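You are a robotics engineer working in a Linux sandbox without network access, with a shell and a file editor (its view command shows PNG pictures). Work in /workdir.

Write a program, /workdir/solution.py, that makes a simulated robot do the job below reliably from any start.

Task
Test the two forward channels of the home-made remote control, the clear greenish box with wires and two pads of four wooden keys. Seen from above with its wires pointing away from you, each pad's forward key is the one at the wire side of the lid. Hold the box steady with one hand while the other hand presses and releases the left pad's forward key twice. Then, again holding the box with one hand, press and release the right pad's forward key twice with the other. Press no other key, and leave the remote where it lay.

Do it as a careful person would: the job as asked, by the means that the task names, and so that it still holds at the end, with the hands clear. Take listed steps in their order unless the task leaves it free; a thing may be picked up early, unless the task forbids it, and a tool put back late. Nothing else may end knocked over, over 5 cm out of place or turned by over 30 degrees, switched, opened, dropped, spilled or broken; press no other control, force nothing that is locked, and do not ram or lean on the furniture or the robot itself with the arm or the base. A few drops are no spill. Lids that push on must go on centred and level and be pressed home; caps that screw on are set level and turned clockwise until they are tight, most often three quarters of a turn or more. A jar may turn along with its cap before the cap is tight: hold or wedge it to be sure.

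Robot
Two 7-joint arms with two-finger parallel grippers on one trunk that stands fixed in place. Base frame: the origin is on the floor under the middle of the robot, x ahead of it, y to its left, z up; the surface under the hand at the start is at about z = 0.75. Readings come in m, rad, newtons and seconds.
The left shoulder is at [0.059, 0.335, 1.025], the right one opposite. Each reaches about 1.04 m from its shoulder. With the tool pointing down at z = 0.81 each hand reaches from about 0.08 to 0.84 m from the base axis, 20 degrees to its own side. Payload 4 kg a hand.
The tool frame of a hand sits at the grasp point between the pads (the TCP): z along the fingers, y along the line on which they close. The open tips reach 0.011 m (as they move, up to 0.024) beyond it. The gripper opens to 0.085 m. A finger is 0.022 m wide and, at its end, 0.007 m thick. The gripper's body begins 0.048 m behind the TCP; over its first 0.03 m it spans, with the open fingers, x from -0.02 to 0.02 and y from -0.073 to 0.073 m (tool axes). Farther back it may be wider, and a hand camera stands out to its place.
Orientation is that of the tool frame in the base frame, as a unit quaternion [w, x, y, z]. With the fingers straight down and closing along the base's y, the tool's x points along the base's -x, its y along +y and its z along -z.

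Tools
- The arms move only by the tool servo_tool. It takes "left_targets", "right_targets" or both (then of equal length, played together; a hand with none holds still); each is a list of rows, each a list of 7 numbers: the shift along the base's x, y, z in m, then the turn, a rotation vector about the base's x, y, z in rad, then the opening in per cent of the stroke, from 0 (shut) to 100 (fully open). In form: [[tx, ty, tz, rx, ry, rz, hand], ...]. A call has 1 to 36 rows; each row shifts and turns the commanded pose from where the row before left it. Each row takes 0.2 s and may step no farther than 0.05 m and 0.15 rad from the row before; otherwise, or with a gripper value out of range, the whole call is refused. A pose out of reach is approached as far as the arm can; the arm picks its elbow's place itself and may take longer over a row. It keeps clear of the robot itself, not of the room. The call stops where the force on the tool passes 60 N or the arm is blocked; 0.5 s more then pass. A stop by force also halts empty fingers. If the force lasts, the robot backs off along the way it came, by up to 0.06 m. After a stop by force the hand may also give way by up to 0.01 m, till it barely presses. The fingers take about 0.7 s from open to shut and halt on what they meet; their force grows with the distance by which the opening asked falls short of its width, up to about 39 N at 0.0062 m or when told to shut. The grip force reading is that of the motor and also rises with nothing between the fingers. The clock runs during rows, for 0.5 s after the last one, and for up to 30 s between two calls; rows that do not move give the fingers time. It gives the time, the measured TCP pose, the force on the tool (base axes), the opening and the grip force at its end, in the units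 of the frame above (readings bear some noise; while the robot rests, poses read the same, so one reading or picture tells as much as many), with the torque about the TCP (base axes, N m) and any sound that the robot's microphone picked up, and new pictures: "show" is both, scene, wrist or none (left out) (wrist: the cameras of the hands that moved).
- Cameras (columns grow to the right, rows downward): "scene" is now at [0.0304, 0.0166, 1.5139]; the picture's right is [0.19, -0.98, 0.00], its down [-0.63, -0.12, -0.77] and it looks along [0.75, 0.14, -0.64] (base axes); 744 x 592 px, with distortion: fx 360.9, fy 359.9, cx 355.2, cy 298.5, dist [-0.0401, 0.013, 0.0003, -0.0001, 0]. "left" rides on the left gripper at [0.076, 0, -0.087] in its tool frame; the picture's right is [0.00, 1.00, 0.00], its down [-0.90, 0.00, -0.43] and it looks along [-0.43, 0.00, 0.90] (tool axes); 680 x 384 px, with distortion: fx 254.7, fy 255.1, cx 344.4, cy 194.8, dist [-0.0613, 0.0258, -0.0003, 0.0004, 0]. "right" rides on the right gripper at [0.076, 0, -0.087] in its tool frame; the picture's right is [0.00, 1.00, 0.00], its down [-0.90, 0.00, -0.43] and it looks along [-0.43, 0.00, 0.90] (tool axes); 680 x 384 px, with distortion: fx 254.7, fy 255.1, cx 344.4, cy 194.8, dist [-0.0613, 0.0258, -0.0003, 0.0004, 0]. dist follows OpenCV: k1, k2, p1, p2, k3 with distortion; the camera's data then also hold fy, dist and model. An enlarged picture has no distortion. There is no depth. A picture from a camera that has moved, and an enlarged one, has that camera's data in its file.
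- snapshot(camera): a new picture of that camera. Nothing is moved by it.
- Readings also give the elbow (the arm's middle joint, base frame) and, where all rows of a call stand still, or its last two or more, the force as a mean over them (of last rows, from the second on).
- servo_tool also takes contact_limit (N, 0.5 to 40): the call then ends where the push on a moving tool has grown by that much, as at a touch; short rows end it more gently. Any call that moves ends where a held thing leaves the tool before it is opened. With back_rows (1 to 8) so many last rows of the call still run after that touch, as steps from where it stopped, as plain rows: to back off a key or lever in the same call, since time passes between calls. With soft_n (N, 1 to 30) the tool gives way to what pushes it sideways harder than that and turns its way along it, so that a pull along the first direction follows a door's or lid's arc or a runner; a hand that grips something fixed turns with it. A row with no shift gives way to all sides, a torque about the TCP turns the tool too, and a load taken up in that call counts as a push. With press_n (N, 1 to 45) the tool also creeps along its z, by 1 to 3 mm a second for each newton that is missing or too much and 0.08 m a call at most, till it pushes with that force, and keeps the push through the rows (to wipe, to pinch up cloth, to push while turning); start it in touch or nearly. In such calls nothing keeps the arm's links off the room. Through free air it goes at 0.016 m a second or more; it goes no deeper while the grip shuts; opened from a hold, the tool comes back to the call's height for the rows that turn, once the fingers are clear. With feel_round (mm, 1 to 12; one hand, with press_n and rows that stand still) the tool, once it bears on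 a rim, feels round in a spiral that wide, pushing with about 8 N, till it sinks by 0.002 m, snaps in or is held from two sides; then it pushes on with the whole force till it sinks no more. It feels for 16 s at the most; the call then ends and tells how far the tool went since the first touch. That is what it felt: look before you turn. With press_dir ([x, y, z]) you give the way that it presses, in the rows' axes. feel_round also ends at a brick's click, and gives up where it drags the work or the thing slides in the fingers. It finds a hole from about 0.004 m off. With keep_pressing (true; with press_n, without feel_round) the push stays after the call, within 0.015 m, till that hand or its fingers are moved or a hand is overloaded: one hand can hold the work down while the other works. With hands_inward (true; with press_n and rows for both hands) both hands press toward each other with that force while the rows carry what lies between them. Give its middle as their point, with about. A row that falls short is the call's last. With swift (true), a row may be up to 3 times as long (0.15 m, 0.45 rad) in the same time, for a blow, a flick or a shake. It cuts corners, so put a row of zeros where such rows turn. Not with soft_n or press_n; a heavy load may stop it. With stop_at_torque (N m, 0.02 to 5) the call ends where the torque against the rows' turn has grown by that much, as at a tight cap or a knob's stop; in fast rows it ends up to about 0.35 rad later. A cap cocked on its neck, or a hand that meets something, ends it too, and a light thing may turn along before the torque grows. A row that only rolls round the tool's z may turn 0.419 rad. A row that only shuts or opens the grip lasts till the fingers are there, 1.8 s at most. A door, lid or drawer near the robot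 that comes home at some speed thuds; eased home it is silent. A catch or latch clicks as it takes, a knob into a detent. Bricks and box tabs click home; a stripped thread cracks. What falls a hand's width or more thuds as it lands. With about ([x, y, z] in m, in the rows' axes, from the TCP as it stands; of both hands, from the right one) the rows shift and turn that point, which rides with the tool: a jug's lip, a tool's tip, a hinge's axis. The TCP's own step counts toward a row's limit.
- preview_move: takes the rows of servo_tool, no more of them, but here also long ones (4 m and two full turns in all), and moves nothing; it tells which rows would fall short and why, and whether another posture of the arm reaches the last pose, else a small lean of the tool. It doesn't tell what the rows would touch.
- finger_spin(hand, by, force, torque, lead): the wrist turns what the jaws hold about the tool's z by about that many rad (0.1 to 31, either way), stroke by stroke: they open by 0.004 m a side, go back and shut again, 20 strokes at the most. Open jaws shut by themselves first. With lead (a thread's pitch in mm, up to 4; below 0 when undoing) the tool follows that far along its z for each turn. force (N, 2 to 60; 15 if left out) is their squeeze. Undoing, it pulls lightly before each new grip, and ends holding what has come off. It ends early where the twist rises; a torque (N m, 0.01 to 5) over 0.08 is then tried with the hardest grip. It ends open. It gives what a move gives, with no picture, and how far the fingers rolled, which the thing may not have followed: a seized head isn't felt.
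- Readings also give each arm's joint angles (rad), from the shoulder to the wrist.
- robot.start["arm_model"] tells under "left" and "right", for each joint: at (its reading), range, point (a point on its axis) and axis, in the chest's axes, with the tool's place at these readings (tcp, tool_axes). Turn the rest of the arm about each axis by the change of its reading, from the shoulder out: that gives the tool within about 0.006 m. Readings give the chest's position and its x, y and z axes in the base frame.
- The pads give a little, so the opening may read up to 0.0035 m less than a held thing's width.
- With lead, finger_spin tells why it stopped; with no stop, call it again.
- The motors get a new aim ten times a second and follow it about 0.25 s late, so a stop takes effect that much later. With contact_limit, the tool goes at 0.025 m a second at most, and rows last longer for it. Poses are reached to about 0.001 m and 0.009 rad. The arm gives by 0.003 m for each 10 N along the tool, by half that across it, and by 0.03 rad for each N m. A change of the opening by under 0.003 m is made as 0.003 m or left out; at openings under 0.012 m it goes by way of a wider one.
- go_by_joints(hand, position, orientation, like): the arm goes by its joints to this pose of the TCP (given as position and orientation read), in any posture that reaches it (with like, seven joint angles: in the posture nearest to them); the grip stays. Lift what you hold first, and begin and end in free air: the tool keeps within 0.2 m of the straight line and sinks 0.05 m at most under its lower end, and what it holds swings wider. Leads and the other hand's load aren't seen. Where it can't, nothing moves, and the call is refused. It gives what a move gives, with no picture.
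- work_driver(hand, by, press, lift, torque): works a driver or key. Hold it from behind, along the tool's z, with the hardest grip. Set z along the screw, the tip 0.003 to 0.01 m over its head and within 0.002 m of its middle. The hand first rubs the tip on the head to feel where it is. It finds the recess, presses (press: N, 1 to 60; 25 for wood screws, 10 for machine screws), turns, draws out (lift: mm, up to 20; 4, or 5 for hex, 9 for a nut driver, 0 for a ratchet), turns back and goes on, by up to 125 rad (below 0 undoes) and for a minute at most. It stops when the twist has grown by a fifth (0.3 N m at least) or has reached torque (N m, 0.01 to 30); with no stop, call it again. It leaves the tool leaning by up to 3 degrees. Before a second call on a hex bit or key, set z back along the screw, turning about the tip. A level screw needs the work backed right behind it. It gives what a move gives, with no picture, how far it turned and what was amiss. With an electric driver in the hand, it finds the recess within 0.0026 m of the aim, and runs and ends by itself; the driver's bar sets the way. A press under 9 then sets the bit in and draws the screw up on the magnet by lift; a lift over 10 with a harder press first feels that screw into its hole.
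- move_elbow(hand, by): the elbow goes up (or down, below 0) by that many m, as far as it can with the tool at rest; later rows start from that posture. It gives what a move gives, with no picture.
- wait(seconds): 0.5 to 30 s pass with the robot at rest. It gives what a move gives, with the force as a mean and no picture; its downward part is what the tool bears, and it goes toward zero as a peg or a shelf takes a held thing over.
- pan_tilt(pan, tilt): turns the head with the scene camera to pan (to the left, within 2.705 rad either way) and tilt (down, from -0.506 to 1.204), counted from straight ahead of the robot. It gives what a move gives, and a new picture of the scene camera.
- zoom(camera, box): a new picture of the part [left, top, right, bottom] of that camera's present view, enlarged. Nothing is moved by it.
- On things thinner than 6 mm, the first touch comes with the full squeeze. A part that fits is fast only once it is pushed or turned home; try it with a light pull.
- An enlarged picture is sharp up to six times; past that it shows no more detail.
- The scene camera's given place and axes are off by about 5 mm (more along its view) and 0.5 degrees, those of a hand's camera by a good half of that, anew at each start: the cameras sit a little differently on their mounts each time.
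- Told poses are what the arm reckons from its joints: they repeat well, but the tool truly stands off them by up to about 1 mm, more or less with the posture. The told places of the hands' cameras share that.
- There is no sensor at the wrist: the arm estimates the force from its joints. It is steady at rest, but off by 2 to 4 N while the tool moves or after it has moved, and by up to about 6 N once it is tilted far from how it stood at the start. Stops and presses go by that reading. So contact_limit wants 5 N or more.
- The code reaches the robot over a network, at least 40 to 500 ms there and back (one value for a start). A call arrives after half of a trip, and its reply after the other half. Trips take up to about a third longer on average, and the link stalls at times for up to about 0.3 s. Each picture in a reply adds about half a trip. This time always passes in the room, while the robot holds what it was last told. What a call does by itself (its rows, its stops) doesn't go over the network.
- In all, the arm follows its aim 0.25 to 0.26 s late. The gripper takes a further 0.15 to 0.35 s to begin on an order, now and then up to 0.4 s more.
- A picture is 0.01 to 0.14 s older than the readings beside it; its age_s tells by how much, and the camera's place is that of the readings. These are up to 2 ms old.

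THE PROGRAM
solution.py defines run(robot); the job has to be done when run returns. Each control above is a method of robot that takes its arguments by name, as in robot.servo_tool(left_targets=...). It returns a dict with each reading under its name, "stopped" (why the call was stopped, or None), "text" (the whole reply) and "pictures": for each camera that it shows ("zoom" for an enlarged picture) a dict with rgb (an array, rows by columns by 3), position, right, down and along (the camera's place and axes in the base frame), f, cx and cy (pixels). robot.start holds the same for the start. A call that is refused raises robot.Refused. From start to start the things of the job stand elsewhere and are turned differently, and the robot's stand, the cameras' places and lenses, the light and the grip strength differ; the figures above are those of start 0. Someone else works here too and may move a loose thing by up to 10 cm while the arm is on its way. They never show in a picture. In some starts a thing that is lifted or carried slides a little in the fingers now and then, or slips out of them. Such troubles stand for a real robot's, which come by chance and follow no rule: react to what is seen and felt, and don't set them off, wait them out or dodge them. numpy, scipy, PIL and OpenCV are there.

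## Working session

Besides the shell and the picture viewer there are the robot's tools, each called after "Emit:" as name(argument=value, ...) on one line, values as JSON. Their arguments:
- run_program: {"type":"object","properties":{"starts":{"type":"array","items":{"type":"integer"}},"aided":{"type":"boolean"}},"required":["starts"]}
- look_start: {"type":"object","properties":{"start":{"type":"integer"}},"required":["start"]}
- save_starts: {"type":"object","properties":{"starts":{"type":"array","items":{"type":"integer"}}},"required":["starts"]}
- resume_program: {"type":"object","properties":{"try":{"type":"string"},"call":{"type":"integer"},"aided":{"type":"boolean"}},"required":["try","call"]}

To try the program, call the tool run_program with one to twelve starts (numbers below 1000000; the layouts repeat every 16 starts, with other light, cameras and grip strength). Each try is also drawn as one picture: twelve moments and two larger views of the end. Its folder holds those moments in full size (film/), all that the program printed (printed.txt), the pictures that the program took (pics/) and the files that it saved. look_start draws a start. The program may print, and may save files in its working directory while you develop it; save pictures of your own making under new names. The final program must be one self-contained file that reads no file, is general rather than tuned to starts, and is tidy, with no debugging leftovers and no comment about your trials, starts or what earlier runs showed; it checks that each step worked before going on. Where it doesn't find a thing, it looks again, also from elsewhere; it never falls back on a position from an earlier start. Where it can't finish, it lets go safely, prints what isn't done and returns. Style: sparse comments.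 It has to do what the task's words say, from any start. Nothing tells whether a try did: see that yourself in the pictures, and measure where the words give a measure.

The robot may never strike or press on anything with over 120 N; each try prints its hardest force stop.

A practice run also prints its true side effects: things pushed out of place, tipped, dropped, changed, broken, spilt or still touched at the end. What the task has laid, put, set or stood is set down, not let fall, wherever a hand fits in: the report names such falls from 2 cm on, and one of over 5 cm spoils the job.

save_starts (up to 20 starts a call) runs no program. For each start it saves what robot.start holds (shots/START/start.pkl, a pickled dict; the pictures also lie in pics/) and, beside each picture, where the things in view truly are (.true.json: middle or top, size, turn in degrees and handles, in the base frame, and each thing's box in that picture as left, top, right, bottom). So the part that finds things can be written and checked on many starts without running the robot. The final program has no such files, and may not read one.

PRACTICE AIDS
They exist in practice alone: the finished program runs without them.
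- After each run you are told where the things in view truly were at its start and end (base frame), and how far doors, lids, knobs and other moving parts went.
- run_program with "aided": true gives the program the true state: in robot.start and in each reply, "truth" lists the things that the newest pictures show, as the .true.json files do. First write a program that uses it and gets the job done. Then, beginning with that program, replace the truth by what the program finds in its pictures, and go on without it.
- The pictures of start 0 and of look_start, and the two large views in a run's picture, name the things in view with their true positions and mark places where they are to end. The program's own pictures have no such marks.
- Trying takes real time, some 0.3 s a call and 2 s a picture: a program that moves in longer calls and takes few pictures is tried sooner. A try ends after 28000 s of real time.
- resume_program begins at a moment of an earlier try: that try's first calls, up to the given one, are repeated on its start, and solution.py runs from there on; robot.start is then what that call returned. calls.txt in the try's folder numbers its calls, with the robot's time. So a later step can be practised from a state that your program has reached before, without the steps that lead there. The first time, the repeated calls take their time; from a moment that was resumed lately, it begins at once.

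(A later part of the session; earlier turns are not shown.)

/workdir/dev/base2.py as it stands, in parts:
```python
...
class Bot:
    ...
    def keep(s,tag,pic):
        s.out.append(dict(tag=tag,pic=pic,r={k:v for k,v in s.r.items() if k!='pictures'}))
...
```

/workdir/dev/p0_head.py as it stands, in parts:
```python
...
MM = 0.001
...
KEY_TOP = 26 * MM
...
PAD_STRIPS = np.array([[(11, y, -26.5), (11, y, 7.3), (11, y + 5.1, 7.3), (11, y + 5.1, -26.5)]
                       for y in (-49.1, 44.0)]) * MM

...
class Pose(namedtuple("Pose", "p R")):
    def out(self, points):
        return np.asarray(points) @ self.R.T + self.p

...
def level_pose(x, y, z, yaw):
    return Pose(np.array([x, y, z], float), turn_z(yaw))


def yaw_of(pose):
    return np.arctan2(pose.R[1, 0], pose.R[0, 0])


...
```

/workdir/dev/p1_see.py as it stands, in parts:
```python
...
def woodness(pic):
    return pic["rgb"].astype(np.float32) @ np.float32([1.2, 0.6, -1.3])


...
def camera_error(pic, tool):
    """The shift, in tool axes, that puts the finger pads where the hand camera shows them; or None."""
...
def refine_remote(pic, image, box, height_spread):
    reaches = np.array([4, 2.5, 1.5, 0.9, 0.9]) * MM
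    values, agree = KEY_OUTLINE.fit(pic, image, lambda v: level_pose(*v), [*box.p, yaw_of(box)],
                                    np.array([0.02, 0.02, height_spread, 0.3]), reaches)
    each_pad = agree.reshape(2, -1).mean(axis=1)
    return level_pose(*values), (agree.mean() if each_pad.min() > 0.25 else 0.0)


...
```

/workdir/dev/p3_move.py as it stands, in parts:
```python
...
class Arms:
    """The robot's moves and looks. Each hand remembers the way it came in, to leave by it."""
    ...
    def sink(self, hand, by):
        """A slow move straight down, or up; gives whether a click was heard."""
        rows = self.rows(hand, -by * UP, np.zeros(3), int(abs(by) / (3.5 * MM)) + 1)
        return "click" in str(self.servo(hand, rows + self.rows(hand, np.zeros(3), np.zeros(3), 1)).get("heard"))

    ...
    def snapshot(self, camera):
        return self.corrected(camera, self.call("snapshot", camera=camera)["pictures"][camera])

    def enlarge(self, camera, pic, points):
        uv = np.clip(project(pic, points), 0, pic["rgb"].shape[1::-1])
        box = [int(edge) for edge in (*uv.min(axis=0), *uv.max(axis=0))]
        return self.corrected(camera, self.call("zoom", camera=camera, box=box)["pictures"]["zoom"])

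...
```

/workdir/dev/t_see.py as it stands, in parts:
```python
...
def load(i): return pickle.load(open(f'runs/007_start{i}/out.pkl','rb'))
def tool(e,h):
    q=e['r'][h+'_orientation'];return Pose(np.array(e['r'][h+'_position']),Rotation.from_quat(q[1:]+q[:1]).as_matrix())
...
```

Emit:
run_program(starts=[0], aided=true)

```text
start 0: the program ran to its end; ended at 136 s after 71 calls; force stops 0; side effects: none; picture: runs/008_start0/film.png
truly, at the start (base frame, m): remote control middle [0.747, -0.103, 0.76], turned 99.0 degrees; left pad forward key middle [0.733, -0.137, 0.775], slid to -0.0 (shut 0.0, open 0.002); right pad forward key middle [0.721, -0.071, 0.775], slid to -0.0 (shut 0.0, open 0.002); green and black wire middle [0.597, -0.075, 0.753]; blue and red wire middle [0.598, -0.074, 0.753]; blue and red wire middle [0.631, -0.087, 0.753]; green and black wire middle [0.633, -0.087, 0.754]; far small motor middle [0.654, -0.105, 0.758], turned -82.0 degrees; far gear motor middle [0.642, -0.087, 0.755], turned -91.0 degrees; near gear motor middle [0.687, -0.02, 0.755], turned -60.0 degrees; near small motor middle [0.694, -0.04, 0.758], turned -78.0 degrees; left pad outer key middle [0.748, -0.149, 0.775], slid to -0.0 (shut 0.0, open 0.002); craft stick offcut middle [0.725, 0.352, 0.751], turned 10.0 degrees; craft stick middle [0.79, 0.235, 0.751], turned -87.0 degrees; left pad inner key middle [0.745, -0.122, 0.775], slid to -0.0 (shut 0.0, open 0.002); left pad reverse key middle [0.759, -0.133, 0.775], slid to -0.0 (shut 0.0, open 0.002)
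truly, at the end (base frame, m): remote control middle [0.746, -0.105, 0.76], turned 100.0 degrees; left pad forward key middle [0.732, -0.139, 0.775], slid to -0.0 (shut 0.0, open 0.002); right pad forward key middle [0.72, -0.074, 0.775], slid to -0.0 (shut 0.0, open 0.002); craft stick offcut middle [0.725, 0.352, 0.751], turned 10.0 degrees; spare motor middle [0.735, -0.36, 0.758], turned -30.0 degrees; spare motor middle [0.74, -0.46, 0.758], turned -110.0 degrees; lithium cell middle [0.776, -0.265, 0.761], turned -89.0 degrees; solder coil middle [0.79, -0.39, 0.754], turned -90.0 degrees; craft stick middle [0.79, 0.316, 0.751], turned -82.0 degrees; cardboard plate middle [0.8, 0.44, 0.751], turned -86.0 degrees; craft stick middle [0.804, 0.289, 0.751], turned -87.0 degrees; craft stick middle [0.797, 0.262, 0.751], turned -80.0 degrees; cell tray middle [0.8, -0.265, 0.757], turned -90.0 degrees; craft stick offcut middle [0.725, 0.55, 0.751], turned -18.0 degrees; craft stick middle [0.79, 0.235, 0.751], turned -87.0 degrees; left pad outer key middle [0.747, -0.151, 0.775], slid to -0.0 (shut 0.0, open 0.002)
truly, parts that move: left pad forward key slides from 0 (shut) to 2 (open) mm: -0 at the start, -0 to 1.5 on the way, -0 at the end; right pad forward key slides from 0 (shut) to 2 (open) mm: -0 at the start, -0 to 1.5 on the way, -0 at the end; left pad outer key slides from 0 (shut) to 2 (open) mm: -0 at the start, -0 to -0 on the way, -0 at the end; left pad inner key slides from 0 (shut) to 2 (open) mm: -0 at the start, -0 to -0 on the way, -0 at the end; left pad reverse key slides from 0 (shut) to 2 (open) mm: -0 at the start, -0 to -0 on the way, -0 at the end; right pad outer key slides from 0 (shut) to 2 (open) mm: -0 at the start, -0 to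 -0 on the way, -0 at the end; right pad reverse key slides from 0 (shut) to 2 (open) mm: -0 at the start, -0 to -0 on the way, -0 at the end; right pad inner key slides from 0 (shut) to 2 (open) mm: -0 at the start, -0 to -0 on the way, -0 at the end
Both forward keys clicked twice; the remote lies within 3 mm of where it was.
```

```bash
cd /workdir; cut -c1-260 runs/008_start0/log.txt
```

```text
1 t7.7 get_ready l [0.5803, 0.3599, 0.9801] F [-0.5, -1.9, 0.0] Fo [-1.1, 0.6, -0.2] op 0.0851 0.0 J [-0.1  0.3 -0.   1.8 -0.1  0.6  0.1]  
2 t15.8 get_ready r [0.5802, -0.3603, 0.9803] F [0.5, 1.6, 1.6] Fo [-0.8, -2.6, 0.8] op 0.0851 0.0 J [-0.1  0.3 -0.   1.8 -0.   0.6  0.1]  
## check_camera [-1.8 -1.6  3.6]
## check_camera [-1.6  0.4  3.8]
## survey ('err', array([ 8.8, -8. ,  0. , -0.3]), array([ 0.753, -0.093,  0.75 ]))
9 preview_move ['left'] ['every row is in reach']
10 preview_move ['right'] ['every row is in reach']
## choose ('left forward', 0.07200000000000001, 'l(99,38,0)', 'r(219,50,30)', 50.9)
11 t29.9 move<advance<take_hold l [0.7455, -0.0454, 0.8474] F [1.0, -3.4, -0.9] Fo [-0.9, 2.2, 1.9] op 0.0851 0.1 J [-0.1  1.3 -0.9  0.9 -0.   0.8  1.3]  ["left joints allow a turn about the tool's z of: [2.094, -4.887]"]
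## look ('left', ('err', array([0.9, 0.5, 2. , 0.1]), array([ 0.746, -0.102,  0.752])), np.float64(0.97))
14 preview_move ['left'] ['every row is in reach']
15 preview_move ['right'] ['every row is in reach']
## choose ('left forward', 0.07200000000000001, 'l(99,38,0)', 'r(219,50,30)', 50.9)
16 t35.5 move<take_hold l [0.7384, -0.055, 0.8491] F [-0.1, -2.4, -0.4] Fo [-0.4, 2.1, 1.8] op 0.0851 0.1 J [-0.1  1.3 -0.9  0.9 -0.   0.7  1.3]  ["left joints allow a turn about the tool's z of: [2.094, -4.887]"]
## look ('left', ('err', array([0.6, 0.6, 1.6, 0.1]), array([ 0.746, -0.102,  0.752])), np.float64(0.92))
19 t39.0 move<advance<take_hold l [0.7386, -0.0557, 0.8058] F [-0.3, -3.4, 0.7] Fo [-0.3, 2.1, 1.8] op 0.0851 0.0 J [-0.1  1.4 -0.9  0.9 -0.   0.7  1.4]  ["left joints allow a turn about the tool's z of: [2.094, -4.887]"]
## look ('left', ('err', array([0.6, 0.2, 1.8, 0.1]), array([ 0.747, -0.102,  0.752])), np.float64(1.0))
22 t42.1 move<settle<take_hold l [0.7386, -0.0546, 0.806] F [0.3, -3.2, 0.2] Fo [-0.5, 2.0, 1.8] op 0.0851 0.1 J [-0.1  1.4 -0.9  0.9 -0.   0.7  1.4]  ["left joints allow a turn about the tool's z of: [2.094, -4.887]"]
23 t44.5 move<advance<settle l [0.7401, -0.0554, 0.7745] F [0.6, -1.9, 0.1] Fo [-0.3, 2.1, 1.7] op 0.0851 0.1 J [-0.1  1.4 -0.9  0.9  0.   0.7  1.4]  ["left joints allow a turn about the tool's z of: [2.094, -4.887]"]
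24 t46.6 set_fingers<settle<take_hold l [0.7402, -0.0548, 0.7754] F [0.1, -1.7, 2.2] Fo [-0.4, 2.0, 1.7] op 0.07 37.6 J [-0.1  1.4 -0.9  0.9  0.   0.7  1.4]  ["left joints allow a turn about the tool's z of: [2.094, -4.887]"]
25 t49.0 move<advance<test_key r [0.6831, -0.1771, 0.8982] F [0.7, 1.4, 2.3] Fo [0.5, -1.8, 3.4] op 0.0851 0.1 J [-0.3  0.7 -0.5  1.7 -0.3  0.2  0.4]  ["right joints allow a turn about the tool's z of: [4.189, -4.014]"]
## look ('right', ('err', array([0.7, 0.6, 3.6, 0.3]), array([ 0.745, -0.102,  0.754])), np.float64(1.0))
28 t53.4 set_fingers<test_key r [0.6827, -0.1771, 0.8983] F [0.2, 1.7, 2.0] Fo [0.4, -1.9, 3.0] op 0.0 30.0 J [-0.3  0.7 -0.5  1.7 -0.3  0.2  0.4]  ["right joints allow a turn about the tool's z of: [4.189, -4.014]"]
29 t58.3 move<advance<test_key r [0.7263, -0.1411, 0.8181] F [-1.3, 1.5, 3.3] Fo [0.6, -1.8, 3.2] op 0.0 29.9 J [-0.2  0.9 -0.5  1.6 -0.3  0.1  0.4]  ["right joints allow a turn about the tool's z of: [4.363, -4.014]"]
30 t59.6 move<advance<test_key r [0.7271, -0.1416, 0.8116] F [1.4, 1.8, 2.5] Fo [0.5, -2.0, 3.2] op 0.0 30.5 J [-0.2  0.9 -0.5  1.6 -0.3  0.1  0.4]  ["right joints allow a turn about the tool's z of: [4.363, -4.014]"]
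31 t61.4 sink<stroke<test_key r [0.7267, -0.141, 0.8027] F [0.9, 2.2, 5.0] Fo [0.4, -2.0, 3.3] op 0.0 30.6 J [-0.2  1.  -0.5  1.6 -0.3  0.1  0.4]  ["right joints allow a turn about the tool's z of: [4.363, -4.189]"]
32 t62.7 sink<stroke<test_key r [0.7269, -0.1411, 0.8013] F [1.1, 2.1, 4.8] Fo [0.6, -1.9, 3.2] op 0.0 30.5 J [-0.2  1.  -0.5  1.6 -0.3  0.1  0.4]  ["right joints allow a turn about the tool's z of: [4.363, -4.189]", 'heard: click, click']
33 t64.0 sink<stroke<test_key r [0.7269, -0.1411, 0.8009] F [0.4, 2.0, 6.5] Fo [0.6, -1.8, 2.9] op 0.0 29.8 J [-0.2  1.  -0.5  1.6 -0.3  0.1  0.4]  ["right joints allow a turn about the tool's z of: [4.363, -4.189]"]
34 t65.3 sink<stroke<test_key r [0.7268, -0.141, 0.8004] F [-0.3, 1.7, 8.0] Fo [0.8, -1.9, 3.0] op 0.0 30.4 J [-0.2  1.  -0.5  1.6 -0.3  0.1  0.4]  ["right joints allow a turn about the tool's z of: [4.363, -4.189]"]
35 t67.2 sink<stroke<test_key r [0.7276, -0.1414, 0.8112] F [1.1, 1.6, 1.7] Fo [0.7, -1.7, 3.1] op 0.0 30.1 J [-0.2  0.9 -0.5  1.6 -0.3  0.1  0.4]  ["right joints allow a turn about the tool's z of: [4.363, -4.014]"]
36 t69.0 sink<stroke<test_key r [0.7268, -0.141, 0.8025] F [0.4, 2.6, 3.9] Fo [0.6, -1.6, 3.1] op 0.0 30.3 J [-0.2  1.  -0.5  1.6 -0.3  0.1  0.4]  ["right joints allow a turn about the tool's z of: [4.363, -4.189]"]
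37 t70.3 sink<stroke<test_key r [0.727, -0.1412, 0.8014] F [0.2, 2.5, 3.8] Fo [0.8, -1.9, 3.0] op 0.0 30.4 J [-0.2  1.  -0.5  1.6 -0.3  0.1  0.4]  ["right joints allow a turn about the tool's z of: [4.363, -4.189]", 'heard: click, click']
38 t71.6 sink<stroke<test_key r [0.7269, -0.1412, 0.8008] F [0.0, 2.6, 5.7] Fo [1.0, -2.1, 3.0] op 0.0 29.7 J [-0.2  1.  -0.5  1.6 -0.3  0.1  0.4]  ["right joints allow a turn about the tool's z of: [4.363, -4.189]"]
39 t73.5 sink<stroke<test_key r [0.7273, -0.1417, 0.8005] F [-0.4, 2.2, 7.7] Fo [1.8, -2.1, -0.1] op 0.0 30.8 J [-0.2  1.  -0.5  1.6 -0.3  0.1  0.4]  ["right joints allow a turn about the tool's z of: [4.363, -4.189]"]
40 t75.5 sink<stroke<test_key r [0.7276, -0.1411, 0.8115] F [0.2, 2.8, 1.8] Fo [-0.9, -3.1, -0.2] op 0.0 30.5 J [-0.2  0.9 -0.5  1.6 -0.3  0.1  0.4]  ["right joints allow a turn about the tool's z of: [4.363, -4.014]", 'heard: click, click']
41 t76.6 move<withdraw<test_key r [0.7253, -0.1413, 0.8183] F [1.4, 1.9, 2.2] Fo [-1.0, -2.9, 0.0] op 0.0 30.5 J [-0.2  0.9 -0.5  1.6 -0.3  0.1  0.4]  ["right joints allow a turn about the tool's z of: [4.363, -4.014]"]
42 t78.9 move<withdraw<test_key r [0.6827, -0.1769, 0.8978] F [1.2, 2.1, 2.5] Fo [-0.9, -3.2, 0.0] op 0.0 30.4 J [-0.3  0.7 -0.5  1.7 -0.3  0.2  0.4]  ["right joints allow a turn about the tool's z of: [4.189, -4.014]"]
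43 t81.4 move<withdraw<test_key r [0.5797, -0.359, 0.9805] F [-0.2, 1.5, 1.3] Fo [-1.0, -2.5, 0.3] op 0.0 30.6 J [-0.1  0.3 -0.1  1.8 -0.   0.6  0.1]  ["right joints allow a turn about the tool's z of: [4.189, -4.014]"]
44 t84.4 set_fingers<withdraw<test_key r [0.5801, -0.3595, 0.9805] F [-0.5, 1.0, 1.0] Fo [-1.1, -2.4, 0.5] op 0.0851 0.1 J [-0.1  0.3 -0.1  1.8 -0.   0.6  0.1]  ["right joints allow a turn about the tool's z of: [4.189, -4.014]"]
45 preview_move ['right'] ['every row is in reach']
## choose ('right forward', 0.07200000000000001, 'l(99,38,0)', 'r(229,57,50)', 13.0)
46 t88.8 move<advance<test_key r [0.6896, -0.1139, 0.9045] F [0.1, 1.4, 2.2] Fo [-1.3, -2.0, 0.5] op 0.0851 0.0 J [-0.   0.7 -0.3  1.5 -0.3  0.5  0. ]  ["right joints allow a turn about the tool's z of: [3.665, -4.014]"]
## look ('right', ('err', array([ 1.6, -0.1,  3.2, -0.5]), array([ 0.746, -0.103,  0.753])), np.float64(1.0))
49 t94.0 set_fingers<test_key r [0.6896, -0.1143, 0.9045] F [0.8, 1.8, 1.4] Fo [-1.2, -2.3, 0.5] op 0.0 31.3 J [-0.   0.7 -0.3  1.5 -0.3  0.5  0. ]  ["right joints allow a turn about the tool's z of: [3.665, -4.014]"]
50 t99.0 move<advance<test_key r [0.7199, -0.0775, 0.8181] F [0.4, 1.0, 2.7] Fo [-0.8, -2.1, 1.0] op 0.0 31.4 J [ 0.1  0.9 -0.3  1.4 -0.3  0.4  0.1]  ["right joints allow a turn about the tool's z of: [3.665, -4.014]"]
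51 t100.3 move<advance<test_key r [0.7202, -0.0791, 0.811] F [-0.3, 1.2, 2.0] Fo [-1.0, -2.4, 0.8] op 0.0 31.6 J [ 0.1  0.9 -0.3  1.4 -0.3  0.4  0.1]  ["right joints allow a turn about the tool's z of: [3.665, -4.014]"]
52 t102.0 sink<stroke<test_key r [0.7207, -0.0786, 0.8026] F [1.9, 2.1, 4.2] Fo [-1.0, -2.0, 0.9] op 0.0 31.4 J [ 0.1  1.  -0.3  1.4 -0.3  0.4  0.1]  ["right joints allow a turn about the tool's z of: [3.665, -4.014]"]
53 t103.3 sink<stroke<test_key r [0.7205, -0.0788, 0.8012] F [1.4, 1.8, 5.2] Fo [-1.0, -2.2, 0.9] op 0.0 31.6 J [ 0.1  1.  -0.3  1.4 -0.3  0.4  0.1]  ["right joints allow a turn about the tool's z of: [3.665, -4.014]", 'heard: click, click']
54 t104.7 sink<stroke<test_key r [0.7205, -0.0788, 0.8007] F [1.1, 1.8, 6.6] Fo [-0.6, -2.0, 0.9] op 0.0 30.8 J [ 0.1  1.  -0.3  1.4 -0.3  0.4  0.1]  ["right joints allow a turn about the tool's z of: [3.665, -4.014]"]
55 t106.0 sink<stroke<test_key r [0.7206, -0.0789, 0.8003] F [0.7, 1.6, 8.0] Fo [-0.6, -1.9, 0.9] op 0.0 31.3 J [ 0.1  1.  -0.3  1.4 -0.3  0.4  0.1]  ["right joints allow a turn about the tool's z of: [3.665, -4.014]"]
56 t107.9 sink<stroke<test_key r [0.7199, -0.0785, 0.8111] F [0.6, 1.7, 0.3] Fo [-0.3, -2.5, 0.8] op 0.0 31.1 J [ 0.1  0.9 -0.3  1.4 -0.3  0.4  0.1]  ["right joints allow a turn about the tool's z of: [3.665, -4.014]"]
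57 t109.6 sink<stroke<test_key r [0.7204, -0.0782, 0.8028] F [-0.2, 1.3, 4.1] Fo [-0.2, -2.5, 0.9] op 0.0 31.1 J [ 0.1  1.  -0.3  1.4 -0.3  0.4  0.1]  ["right joints allow a turn about the tool's z of: [3.665, -4.014]"]
58 t111.0 sink<stroke<test_key r [0.7204, -0.0783, 0.8013] F [0.4, 1.7, 4.7] Fo [-0.3, -2.6, 1.0] op 0.0 31.6 J [ 0.1  1.  -0.3  1.4 -0.3  0.4  0.1]  ["right joints allow a turn about the tool's z of: [3.665, -4.014]", 'heard: click, click']
59 t112.3 sink<stroke<test_key r [0.7204, -0.0782, 0.8008] F [0.0, 1.5, 6.1] Fo [0.0, -2.3, 1.0] op 0.0 30.9 J [ 0.1  1.  -0.3  1.4 -0.3  0.4  0.1]  ["right joints allow a turn about the tool's z of: [3.665, -4.014]"]
60 t113.6 sink<stroke<test_key r [0.7204, -0.0784, 0.8005] F [-0.5, 1.2, 7.5] Fo [0.4, -2.2, 0.8] op 0.0 31.1 J [ 0.1  1.  -0.3  1.4 -0.3  0.4  0.1]  ["right joints allow a turn about the tool's z of: [3.665, -4.014]"]
61 t115.6 sink<stroke<test_key r [0.7198, -0.0788, 0.8109] F [0.4, 2.9, 0.9] Fo [-0.1, -2.3, 0.8] op 0.0 31.6 J [ 0.1  0.9 -0.3  1.4 -0.3  0.4  0.1]  ["right joints allow a turn about the tool's z of: [3.665, -4.014]"]
62 t116.7 move<withdraw<test_key r [0.7204, -0.0775, 0.8189] F [0.9, 2.0, 2.3] Fo [0.0, -2.3, 1.0] op 0.0 31.6 J [ 0.1  0.9 -0.3  1.4 -0.3  0.4  0.1]  ["right joints allow a turn about the tool's z of: [3.665, -4.014]"]
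63 t119.0 move<withdraw<test_key r [0.6897, -0.1141, 0.9033] F [0.8, 1.1, 0.8] Fo [0.1, -2.2, 1.0] op 0.0 31.0 J [-0.   0.7 -0.3  1.5 -0.3  0.5  0.1]  ["right joints allow a turn about the tool's z of: [3.665, -4.014]"]
64 t121.6 move<withdraw<test_key r [0.5791, -0.3599, 0.981] F [0.6, 1.8, 0.0] Fo [-0.2, -2.2, 1.0] op 0.0 31.0 J [-0.1  0.3 -0.1  1.8 -0.   0.6  0.1]  ["right joints allow a turn about the tool's z of: [4.189, -4.014]"]
65 t123.9 set_fingers<withdraw<test_key r [0.5798, -0.3594, 0.9813] F [0.5, 1.3, 1.5] Fo [0.0, -2.0, 1.1] op 0.0851 0.0 J [-0.1  0.3 -0.1  1.8 -0.   0.6  0.1]  ["right joints allow a turn about the tool's z of: [4.189, -4.014]"]
66 t125.8 set_fingers<withdraw l [0.7399, -0.0556, 0.7742] F [-0.1, -2.2, 0.9] Fo [0.5, 1.3, 1.5] op 0.0851 0.1 J [-0.1  1.4 -0.9  0.9  0.   0.7  1.4]  ["left joints allow a turn about the tool's z of: [2.094, -4.887]"]
67 t127.3 move<withdraw l [0.7391, -0.0543, 0.807] F [0.3, -0.8, -0.6] Fo [0.5, 1.3, 1.5] op 0.0851 0.1 J [-0.1  1.4 -0.9  0.9 -0.   0.7  1.4]  ["left joints allow a turn about the tool's z of: [2.094, -4.887]"]
68 t128.9 move<withdraw l [0.7376, -0.0552, 0.8483] F [1.4, -3.1, -0.4] Fo [0.5, 1.3, 1.5] op 0.0851 0.1 J [-0.1  1.3 -0.9  0.9 -0.   0.7  1.3]  ["left joints allow a turn about the tool's z of: [2.094, -4.887]"]
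## look ('left', ('err', array([ 0.9,  0.3,  1.5, -0.4]), array([ 0.746, -0.104,  0.752])), np.float64(0.92))
71 t135.4 move<withdraw<let_go l [0.5814, 0.3597, 0.9795] F [-0.6, -2.5, -0.4] Fo [-0.2, 2.4, 2.4] op 0.0851 0.0 J [-0.1  0.3 -0.   1.8 -0.1  0.6  0.1]  ["left joints allow a turn about the tool's z of: [4.014, -4.014]"]
```

View /workdir/runs/008_start0/film.png

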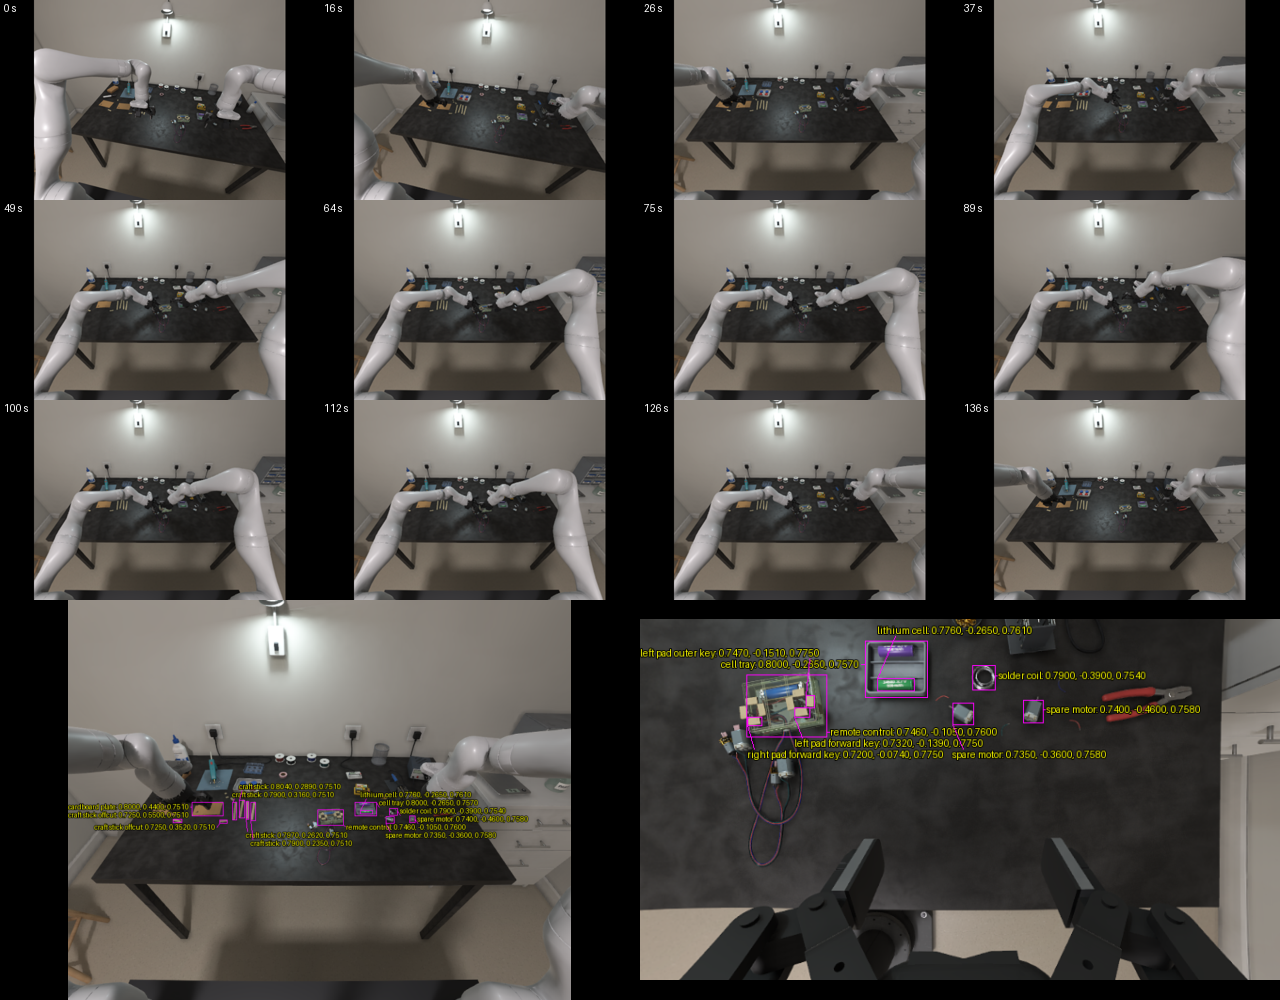

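```bash
cd /workdir; sed -n 36,42p runs/008_start0/calls.txt; cat > /tmp/exp1.py <<'E'


def run(robot):
    arms = Arms(robot); arms.opening = {"left": 81.2, "right": 0.0}
    def show(tag):
        r = arms.now
        pic = arms.snapshot("left")
        b0 = level_pose(.746, -.102, .752, np.radians(99))
        pic = arms.enlarge("left", pic, b0.out([[x, y, KEY_TOP] for x in (-0.06, 0.06) for y in (-0.04, 0.04)]))
        b, s = refine_remote(pic, woodness(pic), b0, 0.01)
        print(tag, r["t"], r["right_position"], r["right_wrist_force"], r["left_position"], r["left_wrist_force"], r["left_opening"], np.round(b.p * 1000, 2), round(np.degrees(yaw_of(b)), 2), round(s, 2))
    show("start")
    for d in (1.5, 1.5, -13.5, 10.5, 1.5, 1.5, -13.5, 13.5, -13.5, 13.5, -13.5):
        c = arms.sink("right", d * MM); show((d, c))
E
cat dev/p0_head.py dev/p1_see.py dev/p2_plan.py dev/p3_move.py /tmp/exp1.py > solution.py
```

```text
36 69.0 s servo_tool
37 70.3 s servo_tool
38 71.6 s servo_tool
39 73.5 s servo_tool
40 75.5 s servo_tool
41 76.6 s servo_tool
42 78.9 s servo_tool
```

Emit:
resume_program(try="008_start0", call=37, aided=true)

```text
start 0: the program ran to its end; ended at 106 s after 35 calls; force stops 0; side effects: remote is still touched; remote lid is still touched; picture: runs/009_start0/film.png
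truly, at the start (base frame, m): remote control middle [0.747, -0.103, 0.76], turned 99.0 degrees; left pad forward key middle [0.733, -0.137, 0.775], slid to -0.0 (shut 0.0, open 0.002); right pad forward key middle [0.721, -0.071, 0.775], slid to -0.0 (shut 0.0, open 0.002); green and black wire middle [0.597, -0.075, 0.753]; blue and red wire middle [0.598, -0.074, 0.753]; blue and red wire middle [0.631, -0.087, 0.753]; green and black wire middle [0.633, -0.087, 0.754]; far small motor middle [0.654, -0.105, 0.758], turned -82.0 degrees; far gear motor middle [0.642, -0.087, 0.755], turned -91.0 degrees; near gear motor middle [0.687, -0.02, 0.755], turned -60.0 degrees; near small motor middle [0.694, -0.04, 0.758], turned -78.0 degrees; left pad outer key middle [0.748, -0.149, 0.775], slid to -0.0 (shut 0.0, open 0.002); craft stick offcut middle [0.725, 0.352, 0.751], turned 10.0 degrees; craft stick middle [0.79, 0.235, 0.751], turned -87.0 degrees; left pad inner key middle [0.745, -0.122, 0.775], slid to -0.0 (shut 0.0, open 0.002); left pad reverse key middle [0.759, -0.133, 0.775], slid to -0.0 (shut 0.0, open 0.002)
truly, at the end (base frame, m): remote control middle [0.747, -0.103, 0.76], turned 100.0 degrees; left pad forward key middle [0.733, -0.138, 0.775], slid to -0.0 (shut 0.0, open 0.002); right pad forward key middle [0.721, -0.072, 0.776], slid to -0.0 (shut 0.0, open 0.002); right pad outer key middle [0.733, -0.058, 0.776], slid to -0.0 (shut 0.0, open 0.002); right pad reverse key middle [0.748, -0.069, 0.776], slid to -0.0 (shut 0.0, open 0.002); right pad inner key middle [0.736, -0.083, 0.776], slid to -0.0 (shut 0.0, open 0.002); left pad outer key middle [0.748, -0.15, 0.775], slid to -0.0 (shut 0.0, open 0.002); left pad inner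 key middle [0.745, -0.122, 0.775], slid to -0.0 (shut 0.0, open 0.002); near small motor flag middle [0.699, -0.039, 0.758], turned to -0.0 degrees (shut 0.0, open 360.0); near small motor middle [0.694, -0.04, 0.758], turned -78.0 degrees; remote control lid middle [0.748, -0.104, 0.77], turned to -0.0 degrees (shut 0.0, open 125.0); left pad forward switch plunger middle [0.733, -0.138, 0.764], slid to -0.0 (shut 0.0, open 0.001); left pad reverse key middle [0.759, -0.134, 0.775], slid to -0.0 (shut 0.0, open 0.002); lithium cell middle [0.768, -0.099, 0.759], turned 100.0 degrees; left pad outer switch plunger middle [0.748, -0.148, 0.764], slid to -0.0 (shut 0.0, open 0.001); left pad reverse switch plunger middle [0.759, -0.134, 0.764], slid to -0.0 (shut 0.0, open 0.001)
truly, parts that move: left pad forward key slides from 0 (shut) to 2 (open) mm: -0 at the start, -0 to 1.5 on the way, -0 at the end; right pad forward key slides from 0 (shut) to 2 (open) mm: -0 at the start, -0 to -0 on the way, -0 at the end; left pad outer key slides from 0 (shut) to 2 (open) mm: -0 at the start, -0 to -0 on the way, -0 at the end; left pad inner key slides from 0 (shut) to 2 (open) mm: -0 at the start, -0 to -0 on the way, -0 at the end; left pad reverse key slides from 0 (shut) to 2 (open) mm: -0 at the start, -0 to -0 on the way, -0 at the end; right pad inner key slides from 0 (shut) to 2 (open) mm: -0 at the start, -0 to -0 on the way, -0 at the end; remote control lid turns from 0 (shut) to 125 (open) degrees: -0 at the start, -0 to -0 on the way, -0 at the end; right pad outer key slides from 0 (shut) to 2 (open) mm: -0 at the start, -0 to -0 on the way, -0 at the end
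start 70.3 [0.7268, -0.1413, 0.8015] [0.2, 2.5, 3.8] [0.7407, -0.0546, 0.7756] [0.8, -1.9, 3.0] 0.07 [ 747.94 -104.08  747.68] 99.42 0.8
(1.5, False) 72.9 [0.727, -0.1412, 0.8006] [-0.3, 2.3, 5.4] [0.7406, -0.0546, 0.7755] [0.9, -1.8, 3.0] 0.07 [ 747.93 -104.07  747.66] 99.44 0.8
(1.5, False) 76.3 [0.7273, -0.1416, 0.801] [-0.1, 1.6, 4.3] [0.74, -0.0554, 0.7736] [0.5, -1.5, 0.1] 0.0715 [ 748.09 -104.5   747.71] 99.71 0.8
(-13.5, False) 79.6 [0.7273, -0.1415, 0.8143] [1.3, 2.8, 0.8] [0.74, -0.0551, 0.7733] [0.1, -1.6, 0.2] 0.0715 [ 748.15 -104.43  747.75] 99.72 0.92
(10.5, False) 82.8 [0.7274, -0.1415, 0.8039] [0.3, 2.1, 3.4] [0.74, -0.0551, 0.7732] [0.3, -1.4, 0.3] 0.0715 [ 748.17 -104.38  747.79] 99.75 0.81
(1.5, False) 85.4 [0.7275, -0.1416, 0.8025] [0.8, 1.0, 4.7] [0.74, -0.0551, 0.7732] [0.6, -1.3, 0.2] 0.0715 [ 748.2  -104.35  747.75] 99.75 0.8
(1.5, True) 88.1 [0.7273, -0.1413, 0.8012] [0.7, 0.6, 5.5] [0.74, -0.0551, 0.7732] [0.3, -1.1, 0.0] 0.0715 [ 748.19 -104.34  747.77] 99.74 0.8
(-13.5, False) 91.3 [0.7279, -0.1409, 0.8146] [1.3, 1.8, 2.5] [0.74, -0.0551, 0.7732] [0.6, -1.8, -0.1] 0.0715 [ 748.03 -104.3   747.78] 99.73 0.94
(13.5, True) 94.6 [0.7273, -0.141, 0.8015] [1.7, 2.1, 4.0] [0.7399, -0.0551, 0.7731] [0.5, -1.5, -0.1] 0.0715 [ 747.87 -104.3   747.83] 99.71 0.8
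(-13.5, False) 97.8 [0.7273, -0.1411, 0.8145] [1.5, 1.8, 0.4] [0.7401, -0.055, 0.7732] [0.7, -1.3, -0.1] 0.0715 [ 748.17 -104.24  747.69] 99.76 0.94
(13.5, True) 101.0 [0.7273, -0.141, 0.8015] [0.6, 2.6, 4.8] [0.74, -0.0551, 0.7731] [0.4, -1.4, 0.1] 0.0715 [ 747.98 -104.24  747.77] 99.74 0.8
(-13.5, False) 104.2 [0.7275, -0.1414, 0.8145] [1.1, 2.2, 1.0] [0.74, -0.0551, 0.7731] [0.4, -1.6, 0.1] 0.0715 [ 748.15 -104.21  747.78] 99.75 0.94
```

```bash
cd /workdir; cat > /tmp/exp1.py <<'E'


def run(robot):
    last = None
    for i in range(60):
        r = robot.wait(seconds=1.0)
        now = (r["left_position"], r["left_wrist_force"], r["left_opening"], r["left_finger_force"], r.get("heard"))
        if last is None or abs(now[2] - last[2]) > 0.00025 or abs(now[3] - last[3]) > 3 or abs(now[0][2] - last[0][2]) > .00035 or now[4]:
            print(r["t"], *now); last = now
    print(r["t"], *now)
E
cat dev/p0_head.py /tmp/exp1.py > solution.py
```

```text
(no output)
```

Emit:
resume_program(try="008_start0", call=24, aided=true)

```text
start 0: the program ran to its end; ended at 162 s after 60 calls; force stops 0; side effects: remote is still touched; remote lid is still touched; picture: runs/010_start0/film.png
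truly, at the start (base frame, m): remote control middle [0.747, -0.103, 0.76], turned 99.0 degrees; left pad forward key middle [0.733, -0.137, 0.775], slid to -0.0 (shut 0.0, open 0.002); right pad forward key middle [0.721, -0.071, 0.775], slid to -0.0 (shut 0.0, open 0.002); green and black wire middle [0.597, -0.075, 0.753]; blue and red wire middle [0.598, -0.074, 0.753]; blue and red wire middle [0.631, -0.087, 0.753]; green and black wire middle [0.633, -0.087, 0.754]; far small motor middle [0.654, -0.105, 0.758], turned -82.0 degrees; far gear motor middle [0.642, -0.087, 0.755], turned -91.0 degrees; near gear motor middle [0.687, -0.02, 0.755], turned -60.0 degrees; near small motor middle [0.694, -0.04, 0.758], turned -78.0 degrees; left pad outer key middle [0.748, -0.149, 0.775], slid to -0.0 (shut 0.0, open 0.002); craft stick offcut middle [0.725, 0.352, 0.751], turned 10.0 degrees; craft stick middle [0.79, 0.235, 0.751], turned -87.0 degrees; left pad inner key middle [0.745, -0.122, 0.775], slid to -0.0 (shut 0.0, open 0.002); left pad reverse key middle [0.759, -0.133, 0.775], slid to -0.0 (shut 0.0, open 0.002)
truly, at the end (base frame, m): remote control middle [0.746, -0.104, 0.76], turned 100.0 degrees; left pad forward key middle [0.733, -0.139, 0.775], slid to -0.0 (shut 0.0, open 0.002); right pad forward key middle [0.72, -0.073, 0.775], slid to -0.0 (shut 0.0, open 0.002); right pad outer key middle [0.732, -0.059, 0.775], slid to -0.0 (shut 0.0, open 0.002); right pad reverse key middle [0.748, -0.07, 0.775], slid to -0.0 (shut 0.0, open 0.002); right pad inner key middle [0.736, -0.084, 0.775], slid to -0.0 (shut 0.0, open 0.002); near small motor flag middle [0.699, -0.039, 0.758], turned to -0.0 degrees (shut 0.0, open 360.0); near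 small motor middle [0.694, -0.04, 0.758], turned -78.0 degrees; remote control lid middle [0.748, -0.105, 0.77], turned to -0.0 degrees (shut 0.0, open 125.0); lithium cell middle [0.768, -0.101, 0.759], turned 100.0 degrees; near gear motor middle [0.687, -0.02, 0.755], turned -60.0 degrees; left pad inner key middle [0.744, -0.123, 0.775], slid to -0.0 (shut 0.0, open 0.002); left pad reverse key middle [0.759, -0.135, 0.775], slid to -0.0 (shut 0.0, open 0.002); far gear motor flag middle [0.665, -0.087, 0.755], turned to -0.0 degrees (shut 0.0, open 360.0); left pad outer key middle [0.747, -0.151, 0.775], slid to -0.0 (shut 0.0, open 0.002); far small motor flag middle [0.659, -0.104, 0.758], turned to -0.0 degrees (shut 0.0, open 360.0)
truly, parts that move: left pad forward key slides from 0 (shut) to 2 (open) mm: -0 at the start, -0 to -0 on the way, -0 at the end; right pad forward key slides from 0 (shut) to 2 (open) mm: -0 at the start, -0 to -0 on the way, -0 at the end; left pad outer key slides from 0 (shut) to 2 (open) mm: -0 at the start, -0 to -0 on the way, -0 at the end; left pad inner key slides from 0 (shut) to 2 (open) mm: -0 at the start, -0 to -0 on the way, -0 at the end; left pad reverse key slides from 0 (shut) to 2 (open) mm: -0 at the start, -0 to -0 on the way, -0 at the end; right pad inner key slides from 0 (shut) to 2 (open) mm: -0 at the start, -0 to -0 on the way, -0 at the end; remote control lid turns from 0 (shut) to 125 (open) degrees: -0 at the start, -0 to -0 on the way, -0 at the end; right pad outer key slides from 0 (shut) to 2 (open) mm: -0 at the start, -0 to -0 on the way, -0 at the end
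48.5 [0.7404, -0.0548, 0.7756] [0.3, -2.0, 2.9] 0.07 36.6 None
75.5 [0.74, -0.055, 0.7743] [0.4, -2.2, 0.0] 0.0713 4.9 None
77.4 [0.7399, -0.0556, 0.7744] [0.6, -2.3, 0.0] 0.07 37.1 None
162.1 [0.74, -0.0555, 0.7745] [0.9, -1.9, 0.5] 0.07 37.3 None
```

```bash
cd /workdir; cat > /tmp/exp1.py <<'E'


def run(robot):
    r = robot.servo_tool(right_targets=[[0, 0, -0.003, 0, 0, 0, 0]])
    for i in range(9):
        print(r["t"], r["left_position"], r["left_wrist_force"], r["left_opening"], r["left_finger_force"], r["right_position"], r["right_wrist_force"], r.get("heard"))
        r = robot.wait(seconds=0.5)
    r = robot.servo_tool(right_targets=[[0, 0, 0.0045, 0, 0, 0, 0]] * 3)
    print(r["t"], r["left_position"], r["left_wrist_force"], r["left_opening"], r["left_finger_force"], r["right_position"], r["right_wrist_force"], r.get("heard"))
E
cat dev/p0_head.py /tmp/exp1.py > solution.py; python3 - <<'E'
import pickle
k=pickle.load(open('/workdir/runs/008_start0/keep.pkl','rb'))
print([(e['n'],e['name']) for e in k]);print(k[1]['r'].keys())
E
```

```text
[(3, 'snapshot'), (4, 'zoom'), (5, 'snapshot'), (6, 'zoom'), (7, 'pan_tilt'), (8, 'zoom'), (12, 'snapshot'), (13, 'zoom'), (17, 'snapshot'), (18, 'zoom'), (20, 'snapshot'), (21, 'zoom'), (26, 'snapshot'), (27, 'zoom'), (47, 'snapshot'), (48, 'zoom'), (69, 'snapshot'), (70, 'zoom')]
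dict_keys(['stopped', 'text', '1.67 times; it has an f, cx and cy of its own', 'truth', 'pictures'])
```

Emit:
resume_program(try="008_start0", call=37, aided=true)

```text
start 0: the program ran to its end; ended at 87 s after 11 calls; force stops 0; side effects: remote is still touched; remote lid is still touched; picture: runs/011_start0/film.png
truly, at the start (base frame, m): remote control middle [0.747, -0.103, 0.76], turned 99.0 degrees; left pad forward key middle [0.733, -0.137, 0.775], slid to -0.0 (shut 0.0, open 0.002); right pad forward key middle [0.721, -0.071, 0.775], slid to -0.0 (shut 0.0, open 0.002); green and black wire middle [0.597, -0.075, 0.753]; blue and red wire middle [0.598, -0.074, 0.753]; blue and red wire middle [0.631, -0.087, 0.753]; green and black wire middle [0.633, -0.087, 0.754]; far small motor middle [0.654, -0.105, 0.758], turned -82.0 degrees; far gear motor middle [0.642, -0.087, 0.755], turned -91.0 degrees; near gear motor middle [0.687, -0.02, 0.755], turned -60.0 degrees; near small motor middle [0.694, -0.04, 0.758], turned -78.0 degrees; left pad outer key middle [0.748, -0.149, 0.775], slid to -0.0 (shut 0.0, open 0.002); craft stick offcut middle [0.725, 0.352, 0.751], turned 10.0 degrees; craft stick middle [0.79, 0.235, 0.751], turned -87.0 degrees; left pad inner key middle [0.745, -0.122, 0.775], slid to -0.0 (shut 0.0, open 0.002); left pad reverse key middle [0.759, -0.133, 0.775], slid to -0.0 (shut 0.0, open 0.002)
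truly, at the end (base frame, m): remote control middle [0.746, -0.104, 0.76], turned 100.0 degrees; left pad forward key middle [0.732, -0.139, 0.775], slid to -0.0 (shut 0.0, open 0.002); right pad forward key middle [0.72, -0.073, 0.776], slid to -0.0 (shut 0.0, open 0.002); right pad outer key middle [0.732, -0.059, 0.776], slid to -0.0 (shut 0.0, open 0.002); right pad reverse key middle [0.747, -0.07, 0.776], slid to -0.0 (shut 0.0, open 0.002); right pad inner key middle [0.736, -0.084, 0.776], slid to -0.0 (shut 0.0, open 0.002); left pad outer key middle [0.747, -0.151, 0.775], slid to -0.0 (shut 0.0, open 0.002); left pad inner key middle [0.744, -0.123, 0.776], slid to -0.0 (shut 0.0, open 0.002); near small motor flag middle [0.699, -0.039, 0.758], turned to -0.0 degrees (shut 0.0, open 360.0); near small motor middle [0.694, -0.04, 0.758], turned -78.0 degrees; left pad reverse key middle [0.759, -0.135, 0.775], slid to -0.0 (shut 0.0, open 0.002); remote control lid middle [0.748, -0.105, 0.771], turned to -0.0 degrees (shut 0.0, open 125.0); lithium cell middle [0.768, -0.101, 0.759], turned 100.0 degrees; near gear motor flag middle [0.706, -0.01, 0.755], turned to 11585.0 degrees (shut 0.0, open 360.0); near gear motor middle [0.687, -0.02, 0.755], turned -60.0 degrees; far gear motor flag middle [0.665, -0.087, 0.755], turned to -0.0 degrees (shut 0.0, open 360.0)
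truly, parts that move: left pad forward key slides from 0 (shut) to 2 (open) mm: -0 at the start, -0 to 1.5 on the way, -0 at the end; right pad forward key slides from 0 (shut) to 2 (open) mm: -0 at the start, -0 to -0 on the way, -0 at the end; left pad outer key slides from 0 (shut) to 2 (open) mm: -0 at the start, -0 to -0 on the way, -0 at the end; left pad inner key slides from 0 (shut) to 2 (open) mm: -0 at the start, -0 to -0 on the way, -0 at the end; left pad reverse key slides from 0 (shut) to 2 (open) mm: -0 at the start, -0 to -0 on the way, -0 at the end; right pad outer key slides from 0 (shut) to 2 (open) mm: -0 at the start, -0 to -0 on the way, -0 at the end; right pad reverse key slides from 0 (shut) to 2 (open) mm: -0 at the start, -0 to -0 on the way, -0 at the end; right pad inner key slides from 0 (shut) to 2 (open) mm: -0 at the start, -0 to -0 on the way, -0 at the end
72.2 [0.74, -0.0546, 0.7737] [2.6, 0.7, 0.0] 0.07 36.0 [0.7272, -0.1416, 0.8003] [-0.7, 2.0, 7.8] None
73.7 [0.7401, -0.0549, 0.7746] [2.6, 0.7, -0.2] 0.07 37.7 [0.7272, -0.1419, 0.8004] [-1.1, 1.6, 8.0] None
75.1 [0.7401, -0.0551, 0.7746] [2.9, 0.4, -0.1] 0.07 37.7 [0.7272, -0.142, 0.8004] [-1.1, 1.4, 8.0] None
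76.5 [0.7401, -0.0551, 0.7746] [2.8, 0.4, -0.3] 0.07 37.4 [0.7273, -0.1421, 0.8004] [-1.1, 1.4, 7.9] None
77.9 [0.7401, -0.0552, 0.7746] [2.8, 0.2, -0.2] 0.07 38.2 [0.7273, -0.1421, 0.8004] [-1.1, 1.3, 8.0] None
79.4 [0.7401, -0.0552, 0.7746] [2.8, 0.5, 0.0] 0.07 38.4 [0.7273, -0.1421, 0.8004] [-1.1, 1.4, 8.0] None
80.8 [0.74, -0.0552, 0.7746] [2.6, 0.2, 0.0] 0.07 37.6 [0.7273, -0.1421, 0.8004] [-0.9, 1.3, 7.9] None
82.2 [0.74, -0.0551, 0.7746] [2.9, 0.1, -0.1] 0.07 37.9 [0.7273, -0.1421, 0.8004] [-1.0, 1.4, 7.9] None
83.7 [0.74, -0.0551, 0.7747] [2.6, 0.1, -0.1] 0.07 37.1 [0.7273, -0.1421, 0.8004] [-1.0, 1.4, 7.9] None
86.6 [0.7399, -0.0554, 0.7747] [0.1, -0.7, 0.4] 0.07 37.5 [0.7264, -0.1411, 0.8107] [0.7, 1.9, 1.6] None
```

```bash
cd /workdir; cat > /tmp/bias.py <<'E'
import sys;sys.path.insert(0,'dev')
from t_see import *
E=[];B=[];D=[]
for i in range(16,24):
    o=load(i);cal={}
    for e in o:
        if e['tag'].startswith('fingers') and e['tag'][8:] not in cal:
            h=e['tag'][8:];cal[h]=camera_error(e['pic'],tool(e,h))
        if e['tag'][:3]=='box':
            T=e['truth']['remote control'];tb=level_pose(*T['centre'][:2],.75,np.radians(T['yaw']))
            pic=dict(e['pic']);h=e['tag'][4:];R=tool(e,h).R;pic['position']=pic['position']-R@cal[h]
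            b,s=refine_remote(pic,woodness(pic),tb,.01)
            E.append((b.p-tb.p)@R*1000);B.append((b.p-tb.p)*1000);D.append(np.linalg.norm(b.p-pic['position']))
E=np.array(E);B=np.array(B);D=np.array(D)
print(E.mean(0),E.std(0),B.mean(0),B.std(0));print(D[::2].mean(),E[::2].mean(0),D[1::2].mean(),E[1::2].mean(0))
E
python3 /tmp/bias.py; sed -i 's/for y in (-49.1, 44.0)\]) \* MM/for y in (-49.7, 44.6)]) * MM/' dev/p0_head.py; python3 /tmp/bias.py
```

```text
[ 0.96 -0.11 -1.15] [0.72 0.69 0.56] [-0.03  0.22  1.57] [0.72 0.45 0.57]
0.24153605082874124 [ 1.06 -0.22 -1.13] 0.2028511322425828 [ 0.86  0.   -1.16]
[ 1.8  -0.11 -1.97] [0.72 0.68 0.58] [-0.07  0.21  2.69] [0.73 0.55 0.58]
0.24153416370354036 [ 1.9  -0.22 -1.95] 0.2028506432020799 [ 1.7  -0.01 -1.99]
```

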